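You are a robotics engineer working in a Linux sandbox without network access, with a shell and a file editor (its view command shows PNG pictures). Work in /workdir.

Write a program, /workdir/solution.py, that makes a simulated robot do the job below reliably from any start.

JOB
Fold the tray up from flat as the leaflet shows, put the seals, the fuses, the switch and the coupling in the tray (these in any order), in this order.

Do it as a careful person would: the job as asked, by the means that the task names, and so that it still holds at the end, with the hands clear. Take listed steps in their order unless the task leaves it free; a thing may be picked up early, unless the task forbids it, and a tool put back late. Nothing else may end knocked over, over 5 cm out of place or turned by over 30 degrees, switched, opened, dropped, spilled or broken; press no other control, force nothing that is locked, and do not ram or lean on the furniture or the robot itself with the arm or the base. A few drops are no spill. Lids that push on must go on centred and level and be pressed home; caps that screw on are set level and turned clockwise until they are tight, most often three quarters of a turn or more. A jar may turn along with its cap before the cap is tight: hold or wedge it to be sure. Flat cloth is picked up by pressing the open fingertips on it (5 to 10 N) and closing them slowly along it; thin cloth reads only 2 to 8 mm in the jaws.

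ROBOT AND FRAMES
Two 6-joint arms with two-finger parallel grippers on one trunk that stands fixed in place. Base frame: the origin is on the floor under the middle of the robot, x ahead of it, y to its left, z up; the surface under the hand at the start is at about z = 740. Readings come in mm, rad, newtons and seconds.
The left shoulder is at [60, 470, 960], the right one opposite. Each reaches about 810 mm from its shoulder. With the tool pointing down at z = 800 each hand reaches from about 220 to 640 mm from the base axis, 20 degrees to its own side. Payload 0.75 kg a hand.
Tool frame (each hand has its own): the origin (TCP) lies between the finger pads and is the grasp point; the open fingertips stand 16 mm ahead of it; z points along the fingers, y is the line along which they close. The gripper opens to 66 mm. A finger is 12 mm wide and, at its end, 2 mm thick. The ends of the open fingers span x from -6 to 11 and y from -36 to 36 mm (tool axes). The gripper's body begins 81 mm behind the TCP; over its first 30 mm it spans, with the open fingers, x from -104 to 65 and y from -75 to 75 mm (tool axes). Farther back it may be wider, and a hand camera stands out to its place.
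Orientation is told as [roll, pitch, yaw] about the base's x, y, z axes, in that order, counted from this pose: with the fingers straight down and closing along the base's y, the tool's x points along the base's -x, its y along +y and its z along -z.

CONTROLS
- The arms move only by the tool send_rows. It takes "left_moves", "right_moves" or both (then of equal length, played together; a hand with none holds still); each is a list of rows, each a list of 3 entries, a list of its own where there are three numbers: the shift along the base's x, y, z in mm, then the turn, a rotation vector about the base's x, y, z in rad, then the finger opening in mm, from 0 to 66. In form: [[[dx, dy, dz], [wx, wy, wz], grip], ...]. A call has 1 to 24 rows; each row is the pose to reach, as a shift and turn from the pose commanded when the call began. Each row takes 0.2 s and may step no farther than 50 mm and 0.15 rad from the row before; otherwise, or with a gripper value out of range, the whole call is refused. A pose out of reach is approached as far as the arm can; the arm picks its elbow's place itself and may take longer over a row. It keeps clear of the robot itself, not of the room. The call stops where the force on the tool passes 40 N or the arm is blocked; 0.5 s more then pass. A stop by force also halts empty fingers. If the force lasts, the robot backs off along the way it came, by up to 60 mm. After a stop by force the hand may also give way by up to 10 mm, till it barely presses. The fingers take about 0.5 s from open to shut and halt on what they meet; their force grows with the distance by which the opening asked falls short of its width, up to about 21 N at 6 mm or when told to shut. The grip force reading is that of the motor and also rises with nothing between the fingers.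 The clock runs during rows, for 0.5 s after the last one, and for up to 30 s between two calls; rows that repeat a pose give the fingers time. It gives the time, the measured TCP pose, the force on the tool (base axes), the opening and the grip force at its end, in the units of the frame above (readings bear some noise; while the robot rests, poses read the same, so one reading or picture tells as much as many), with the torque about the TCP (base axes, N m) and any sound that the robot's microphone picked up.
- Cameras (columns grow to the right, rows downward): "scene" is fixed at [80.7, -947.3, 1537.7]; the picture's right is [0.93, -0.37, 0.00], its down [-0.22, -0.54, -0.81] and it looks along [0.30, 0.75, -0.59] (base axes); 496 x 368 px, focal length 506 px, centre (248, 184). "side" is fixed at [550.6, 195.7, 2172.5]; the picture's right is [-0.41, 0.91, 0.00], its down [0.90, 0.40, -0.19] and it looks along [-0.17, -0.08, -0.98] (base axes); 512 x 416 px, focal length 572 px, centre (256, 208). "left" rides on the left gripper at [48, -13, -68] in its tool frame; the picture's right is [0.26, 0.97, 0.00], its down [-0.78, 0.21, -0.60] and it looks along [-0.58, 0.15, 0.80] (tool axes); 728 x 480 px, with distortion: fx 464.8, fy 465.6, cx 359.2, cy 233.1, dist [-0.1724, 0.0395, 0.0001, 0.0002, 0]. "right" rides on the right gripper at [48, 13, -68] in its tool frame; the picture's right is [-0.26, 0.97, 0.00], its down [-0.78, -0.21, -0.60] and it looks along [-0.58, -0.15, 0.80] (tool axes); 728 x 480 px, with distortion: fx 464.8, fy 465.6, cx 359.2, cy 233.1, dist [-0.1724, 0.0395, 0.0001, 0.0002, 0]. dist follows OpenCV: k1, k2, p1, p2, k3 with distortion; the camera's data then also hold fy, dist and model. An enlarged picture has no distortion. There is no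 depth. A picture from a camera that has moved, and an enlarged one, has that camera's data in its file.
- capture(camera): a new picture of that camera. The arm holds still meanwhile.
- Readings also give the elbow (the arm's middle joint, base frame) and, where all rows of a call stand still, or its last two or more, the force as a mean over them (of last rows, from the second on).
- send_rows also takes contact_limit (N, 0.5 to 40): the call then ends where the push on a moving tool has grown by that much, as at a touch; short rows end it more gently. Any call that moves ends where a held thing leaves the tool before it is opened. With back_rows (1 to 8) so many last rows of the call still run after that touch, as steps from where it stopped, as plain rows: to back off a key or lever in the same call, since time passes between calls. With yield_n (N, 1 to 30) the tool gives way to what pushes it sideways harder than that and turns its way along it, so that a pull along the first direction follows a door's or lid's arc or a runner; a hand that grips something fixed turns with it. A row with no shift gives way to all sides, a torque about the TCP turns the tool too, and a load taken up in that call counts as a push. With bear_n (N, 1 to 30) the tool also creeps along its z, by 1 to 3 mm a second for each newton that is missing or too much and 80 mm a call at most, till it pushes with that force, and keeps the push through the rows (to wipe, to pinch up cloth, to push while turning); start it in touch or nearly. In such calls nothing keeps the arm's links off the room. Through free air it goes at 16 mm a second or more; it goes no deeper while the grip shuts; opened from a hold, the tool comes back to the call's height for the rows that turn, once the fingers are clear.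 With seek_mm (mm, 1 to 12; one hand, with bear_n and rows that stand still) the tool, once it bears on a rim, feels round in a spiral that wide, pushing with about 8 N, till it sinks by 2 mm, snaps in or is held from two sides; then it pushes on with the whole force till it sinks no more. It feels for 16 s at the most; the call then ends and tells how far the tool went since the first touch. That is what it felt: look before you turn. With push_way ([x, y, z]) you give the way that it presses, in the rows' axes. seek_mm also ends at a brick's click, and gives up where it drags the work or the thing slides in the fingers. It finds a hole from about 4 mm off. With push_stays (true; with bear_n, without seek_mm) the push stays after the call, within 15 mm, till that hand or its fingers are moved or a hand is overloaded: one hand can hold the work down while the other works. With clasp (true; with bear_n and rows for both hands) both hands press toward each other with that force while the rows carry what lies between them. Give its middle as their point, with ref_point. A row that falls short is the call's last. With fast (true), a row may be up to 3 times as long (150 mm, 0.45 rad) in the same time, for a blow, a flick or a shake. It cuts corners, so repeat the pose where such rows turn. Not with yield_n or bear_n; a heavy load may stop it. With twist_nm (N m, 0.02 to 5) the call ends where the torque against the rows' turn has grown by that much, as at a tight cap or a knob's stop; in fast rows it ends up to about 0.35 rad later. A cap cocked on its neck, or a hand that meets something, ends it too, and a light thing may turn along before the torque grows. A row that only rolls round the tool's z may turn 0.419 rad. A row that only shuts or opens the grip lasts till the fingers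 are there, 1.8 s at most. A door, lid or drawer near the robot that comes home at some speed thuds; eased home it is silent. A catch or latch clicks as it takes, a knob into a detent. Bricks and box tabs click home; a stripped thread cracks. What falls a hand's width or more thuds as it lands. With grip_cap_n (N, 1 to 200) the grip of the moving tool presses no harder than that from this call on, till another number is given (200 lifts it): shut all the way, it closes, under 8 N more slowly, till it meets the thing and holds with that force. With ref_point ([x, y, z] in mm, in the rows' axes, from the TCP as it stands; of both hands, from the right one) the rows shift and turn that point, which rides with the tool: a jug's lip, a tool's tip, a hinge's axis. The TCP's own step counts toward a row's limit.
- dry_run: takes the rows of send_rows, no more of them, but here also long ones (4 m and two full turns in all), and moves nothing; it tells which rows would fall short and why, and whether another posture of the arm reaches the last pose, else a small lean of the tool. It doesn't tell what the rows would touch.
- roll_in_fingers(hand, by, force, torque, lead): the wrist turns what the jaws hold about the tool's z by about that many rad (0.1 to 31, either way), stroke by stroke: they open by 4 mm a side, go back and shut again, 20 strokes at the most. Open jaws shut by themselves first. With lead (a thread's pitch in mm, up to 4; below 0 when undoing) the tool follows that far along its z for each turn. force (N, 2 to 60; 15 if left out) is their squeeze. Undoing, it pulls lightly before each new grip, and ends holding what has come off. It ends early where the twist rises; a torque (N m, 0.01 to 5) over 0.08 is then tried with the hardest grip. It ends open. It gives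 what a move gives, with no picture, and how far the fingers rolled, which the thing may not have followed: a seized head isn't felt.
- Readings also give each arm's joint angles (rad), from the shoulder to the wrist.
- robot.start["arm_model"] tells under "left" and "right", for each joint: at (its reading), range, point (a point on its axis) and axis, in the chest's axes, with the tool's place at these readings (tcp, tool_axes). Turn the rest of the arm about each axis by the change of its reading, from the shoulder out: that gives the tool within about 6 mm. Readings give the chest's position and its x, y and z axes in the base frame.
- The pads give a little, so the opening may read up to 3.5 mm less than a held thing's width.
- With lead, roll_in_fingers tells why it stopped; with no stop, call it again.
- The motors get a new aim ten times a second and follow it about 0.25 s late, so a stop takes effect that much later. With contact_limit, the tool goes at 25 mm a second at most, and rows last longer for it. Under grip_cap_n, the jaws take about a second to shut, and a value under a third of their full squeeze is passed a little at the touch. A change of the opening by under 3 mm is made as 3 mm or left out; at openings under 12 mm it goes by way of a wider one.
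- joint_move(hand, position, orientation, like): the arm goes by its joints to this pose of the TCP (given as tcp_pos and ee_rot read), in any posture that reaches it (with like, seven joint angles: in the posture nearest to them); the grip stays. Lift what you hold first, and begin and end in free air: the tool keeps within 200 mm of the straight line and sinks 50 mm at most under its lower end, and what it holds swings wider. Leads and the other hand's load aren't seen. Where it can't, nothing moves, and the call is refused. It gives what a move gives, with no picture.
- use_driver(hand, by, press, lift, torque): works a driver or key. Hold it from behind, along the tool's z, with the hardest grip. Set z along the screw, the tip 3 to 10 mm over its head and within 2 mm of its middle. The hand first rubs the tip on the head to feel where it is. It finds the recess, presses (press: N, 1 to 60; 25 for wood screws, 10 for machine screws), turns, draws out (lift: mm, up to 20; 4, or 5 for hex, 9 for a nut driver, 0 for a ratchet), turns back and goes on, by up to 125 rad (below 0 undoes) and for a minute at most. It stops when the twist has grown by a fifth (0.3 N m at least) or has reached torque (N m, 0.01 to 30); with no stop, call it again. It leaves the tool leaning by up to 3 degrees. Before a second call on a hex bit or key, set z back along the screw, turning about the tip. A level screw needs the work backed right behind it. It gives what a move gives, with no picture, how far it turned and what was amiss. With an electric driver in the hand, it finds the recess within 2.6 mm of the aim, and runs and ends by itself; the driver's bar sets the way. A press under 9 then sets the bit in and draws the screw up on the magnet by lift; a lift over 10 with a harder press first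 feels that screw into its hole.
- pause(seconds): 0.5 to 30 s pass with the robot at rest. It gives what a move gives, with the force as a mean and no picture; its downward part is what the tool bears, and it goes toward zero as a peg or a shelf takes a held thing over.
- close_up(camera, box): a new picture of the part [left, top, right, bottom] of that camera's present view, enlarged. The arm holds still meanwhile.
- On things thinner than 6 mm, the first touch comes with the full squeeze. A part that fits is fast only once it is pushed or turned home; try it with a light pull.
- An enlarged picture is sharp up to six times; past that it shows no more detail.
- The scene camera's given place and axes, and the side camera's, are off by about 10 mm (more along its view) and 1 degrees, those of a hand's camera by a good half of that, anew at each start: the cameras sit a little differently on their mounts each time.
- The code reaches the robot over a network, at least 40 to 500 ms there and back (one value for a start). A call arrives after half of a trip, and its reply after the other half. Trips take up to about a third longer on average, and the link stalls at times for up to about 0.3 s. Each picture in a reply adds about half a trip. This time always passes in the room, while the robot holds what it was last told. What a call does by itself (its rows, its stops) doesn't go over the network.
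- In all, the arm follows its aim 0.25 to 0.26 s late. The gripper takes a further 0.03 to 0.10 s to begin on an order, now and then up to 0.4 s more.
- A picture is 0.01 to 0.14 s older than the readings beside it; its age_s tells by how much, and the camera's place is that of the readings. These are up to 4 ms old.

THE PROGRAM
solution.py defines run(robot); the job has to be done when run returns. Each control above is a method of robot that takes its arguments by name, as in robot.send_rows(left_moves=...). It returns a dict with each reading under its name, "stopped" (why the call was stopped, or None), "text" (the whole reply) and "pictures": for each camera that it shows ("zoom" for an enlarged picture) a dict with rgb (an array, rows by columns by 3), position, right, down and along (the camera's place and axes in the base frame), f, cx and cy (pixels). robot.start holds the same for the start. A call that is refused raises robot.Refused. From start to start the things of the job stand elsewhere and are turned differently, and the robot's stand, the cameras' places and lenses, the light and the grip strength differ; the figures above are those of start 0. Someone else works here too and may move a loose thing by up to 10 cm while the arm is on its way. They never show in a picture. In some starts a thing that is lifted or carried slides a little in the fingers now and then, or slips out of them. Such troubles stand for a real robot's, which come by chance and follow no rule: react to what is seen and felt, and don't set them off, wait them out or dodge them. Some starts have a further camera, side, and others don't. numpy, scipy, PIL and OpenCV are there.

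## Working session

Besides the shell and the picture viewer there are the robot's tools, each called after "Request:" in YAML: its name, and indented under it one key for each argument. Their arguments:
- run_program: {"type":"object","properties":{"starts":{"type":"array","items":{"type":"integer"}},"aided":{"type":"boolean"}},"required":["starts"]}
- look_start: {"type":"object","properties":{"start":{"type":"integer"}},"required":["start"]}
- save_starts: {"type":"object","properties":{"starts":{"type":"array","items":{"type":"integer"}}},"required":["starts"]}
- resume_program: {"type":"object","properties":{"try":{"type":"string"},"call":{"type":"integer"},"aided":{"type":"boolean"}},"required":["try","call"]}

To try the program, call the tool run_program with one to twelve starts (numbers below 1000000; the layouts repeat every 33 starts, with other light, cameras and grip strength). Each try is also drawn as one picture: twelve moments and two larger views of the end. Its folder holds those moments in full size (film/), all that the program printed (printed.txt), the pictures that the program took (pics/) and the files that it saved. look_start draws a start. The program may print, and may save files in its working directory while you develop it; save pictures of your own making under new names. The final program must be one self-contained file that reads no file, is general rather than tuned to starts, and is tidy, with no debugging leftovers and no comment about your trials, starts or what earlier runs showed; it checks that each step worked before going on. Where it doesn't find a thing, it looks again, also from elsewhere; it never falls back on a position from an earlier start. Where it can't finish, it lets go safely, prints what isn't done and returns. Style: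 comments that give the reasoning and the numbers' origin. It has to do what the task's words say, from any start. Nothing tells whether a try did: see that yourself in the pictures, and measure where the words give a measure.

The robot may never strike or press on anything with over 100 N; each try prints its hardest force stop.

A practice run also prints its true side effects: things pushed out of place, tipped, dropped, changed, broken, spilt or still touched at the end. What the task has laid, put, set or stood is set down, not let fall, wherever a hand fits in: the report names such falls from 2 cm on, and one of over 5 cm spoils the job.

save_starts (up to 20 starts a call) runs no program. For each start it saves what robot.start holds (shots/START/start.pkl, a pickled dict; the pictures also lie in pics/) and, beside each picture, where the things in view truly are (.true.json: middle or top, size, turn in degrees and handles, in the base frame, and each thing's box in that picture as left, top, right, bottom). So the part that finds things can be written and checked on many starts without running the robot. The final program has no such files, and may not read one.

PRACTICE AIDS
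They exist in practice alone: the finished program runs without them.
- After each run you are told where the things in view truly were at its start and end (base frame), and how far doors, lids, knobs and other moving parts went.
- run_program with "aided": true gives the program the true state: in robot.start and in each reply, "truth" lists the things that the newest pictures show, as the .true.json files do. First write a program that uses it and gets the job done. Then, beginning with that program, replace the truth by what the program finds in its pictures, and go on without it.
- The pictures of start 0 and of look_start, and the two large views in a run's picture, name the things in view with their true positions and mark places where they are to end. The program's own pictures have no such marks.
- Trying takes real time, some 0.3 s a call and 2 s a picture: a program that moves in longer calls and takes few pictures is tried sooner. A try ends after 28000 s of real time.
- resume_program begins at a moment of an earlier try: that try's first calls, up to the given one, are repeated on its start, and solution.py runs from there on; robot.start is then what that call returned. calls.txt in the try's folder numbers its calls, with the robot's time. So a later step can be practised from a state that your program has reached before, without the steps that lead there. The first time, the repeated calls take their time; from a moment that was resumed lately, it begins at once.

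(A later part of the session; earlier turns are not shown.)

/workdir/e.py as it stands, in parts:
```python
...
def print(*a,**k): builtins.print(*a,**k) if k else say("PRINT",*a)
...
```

View /tmp/m200.png

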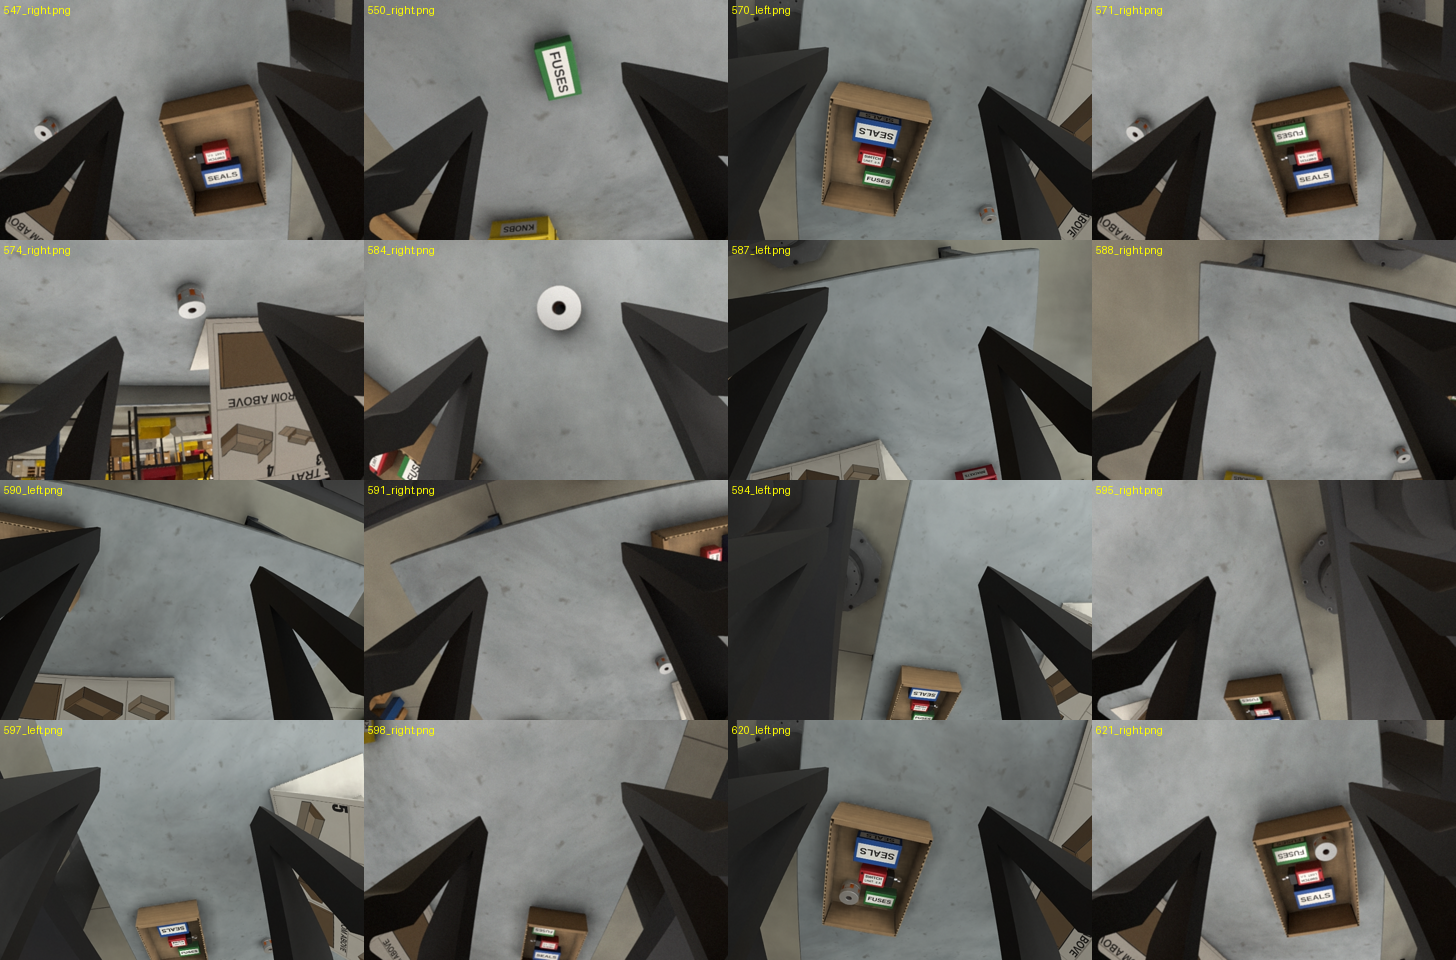

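View /tmp/m202.png

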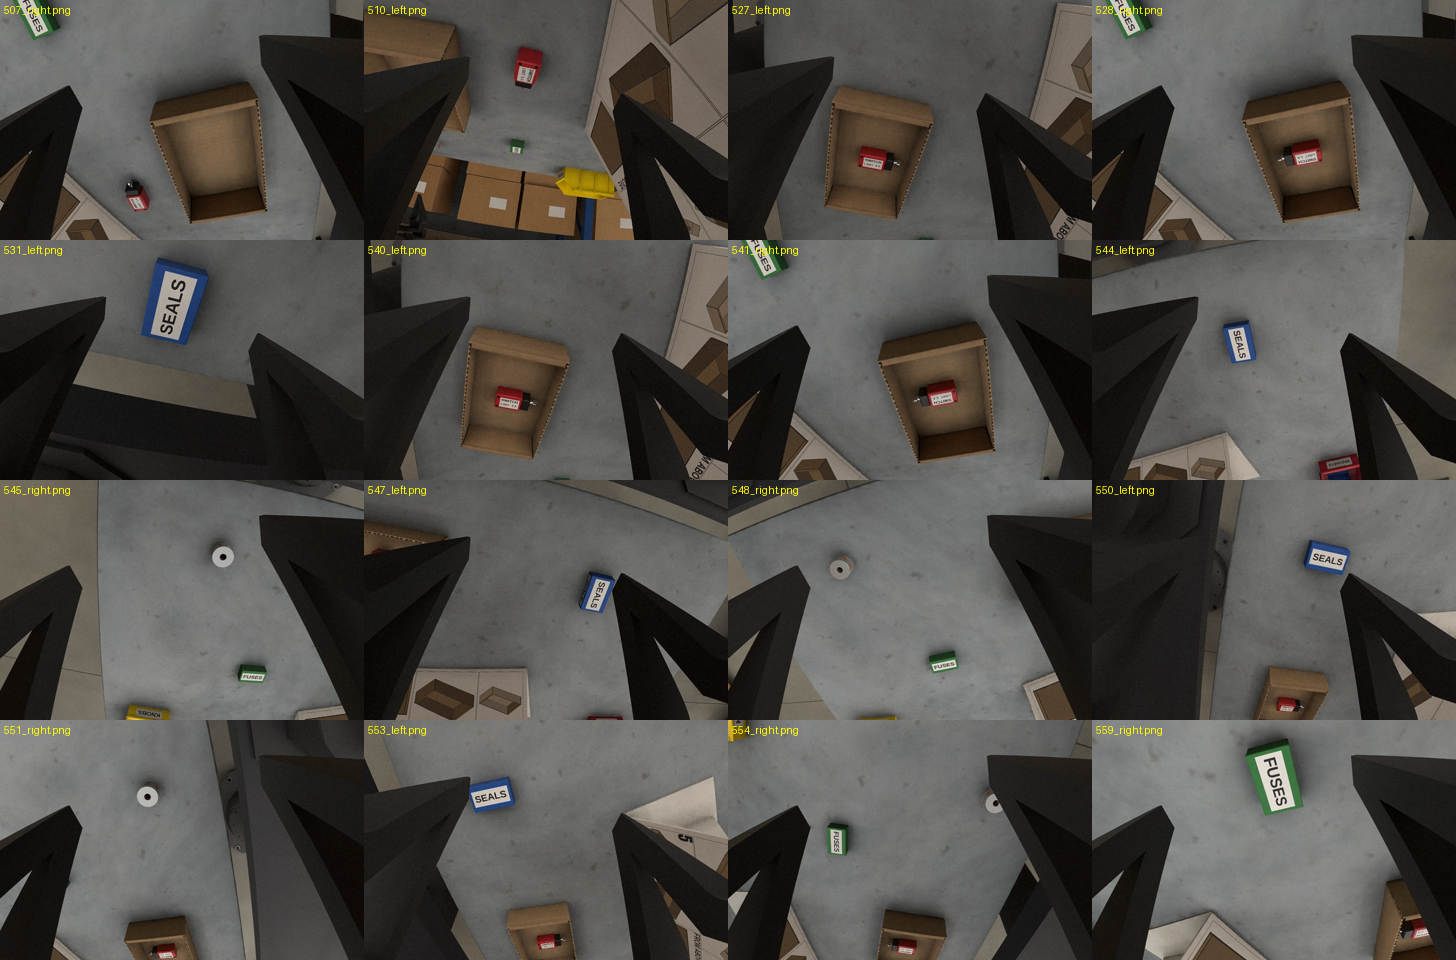

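View /tmp/m213.png

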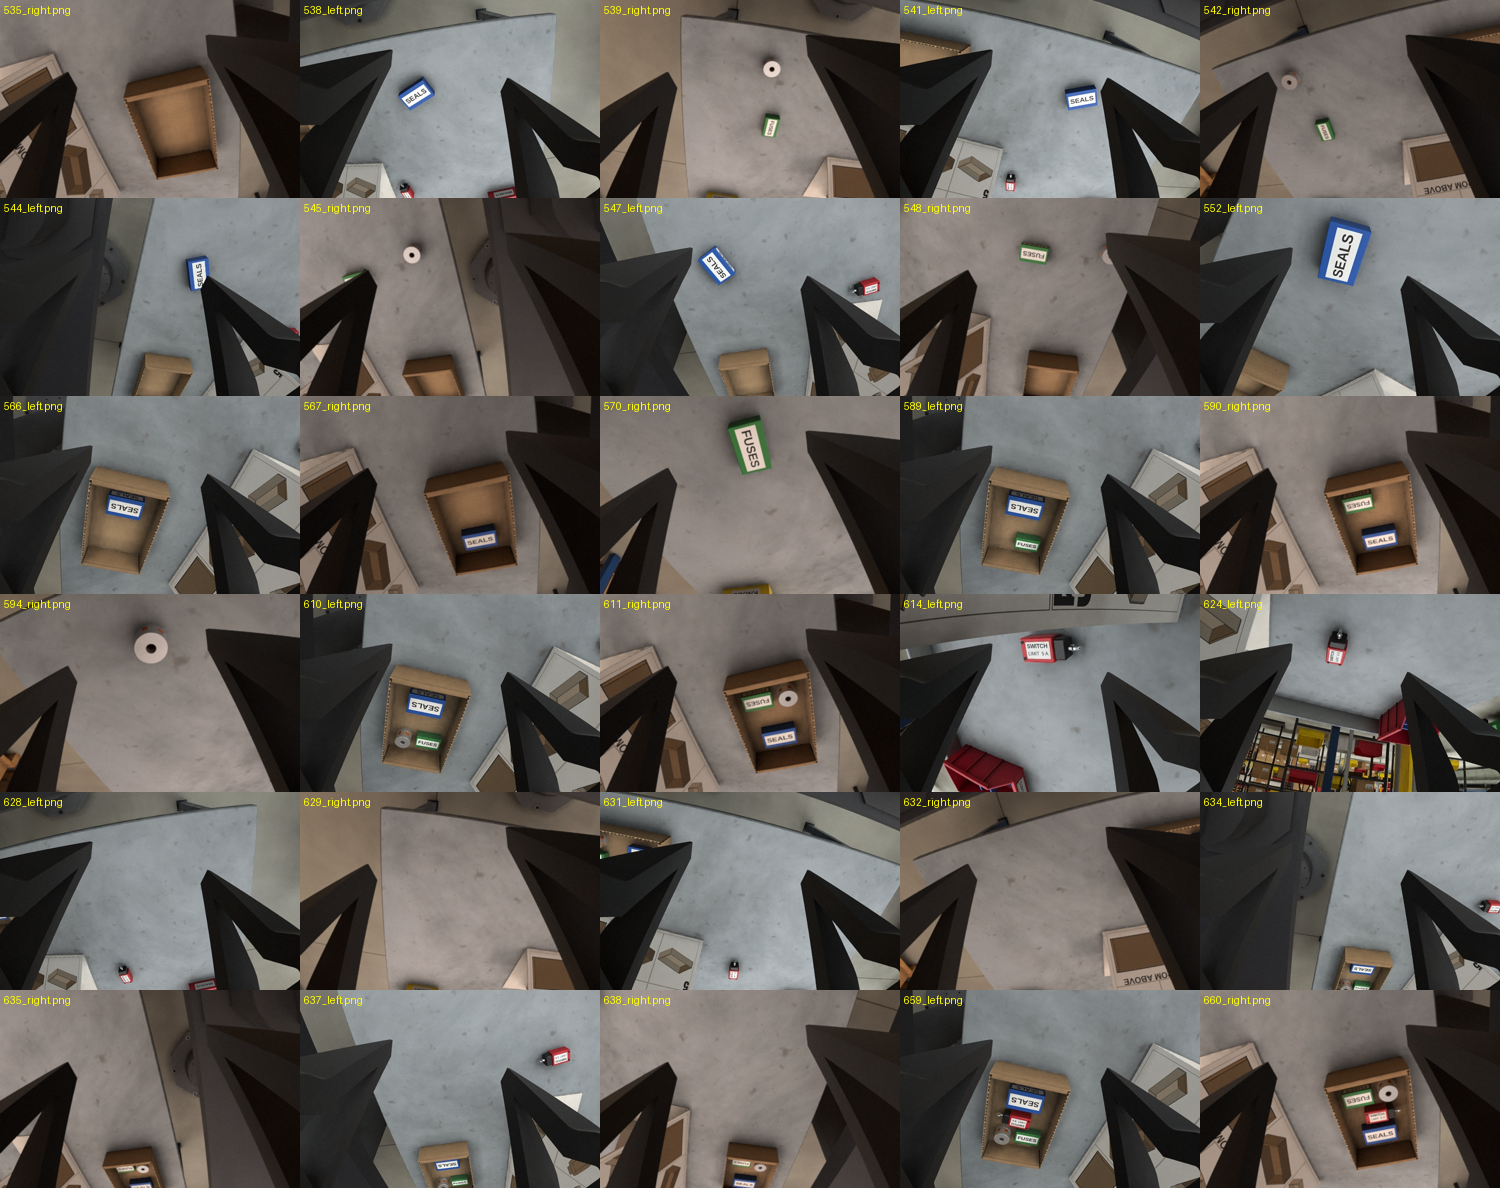

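```bash
cd /workdir && python3 -c "
L=[l.split() for l in open('runs/084_start213/calls.txt') if l.strip() and l.split()[0].isdigit()]
s='';n=0
for c in L[-175:]:
    if c[-1]=='capture': s+=(' %d '%n if n else '')+'C';n=0
    else: n+=1
print(s)
import glob
from PIL import Image, ImageDraw
fs=sorted(glob.glob('runs/084_start213/pics/*.png'))[-37:-29]
W,H=364,240
im=Image.new('RGB',(W*4,H*2))
for i,f in enumerate(fs):
    t=Image.open(f).convert('RGB').resize((W,H)); ImageDraw.Draw(t).text((4,4),f.split('/')[-1],fill=(255,255,0)); im.paste(t,((i%4)*W,(i//4)*H))
im.save('/tmp/m213b.png')
"; cmp solution.py runs/084_start213/solution.py && cmp solution.py runs/083_start200/solution.py && echo "solution.py is the tested file"
```

```text
 1 CC 18 CC 11 CC 2 C 11 CC 2 CC 1 CC 1 CC 1 CC 3 C 12 CC 2 C 18 CC 2 C 15 CC 2 C 9 C 2 CC 1 CC 1 CC 1 CC 20 CC
solution.py is the tested file
```

View /tmp/m213b.png

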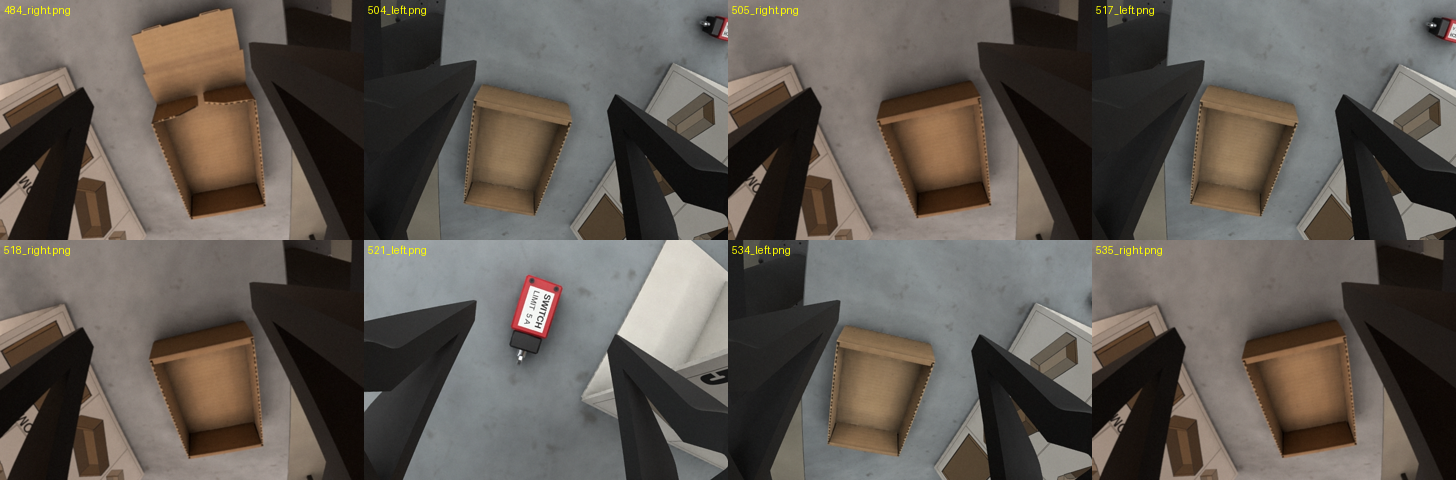

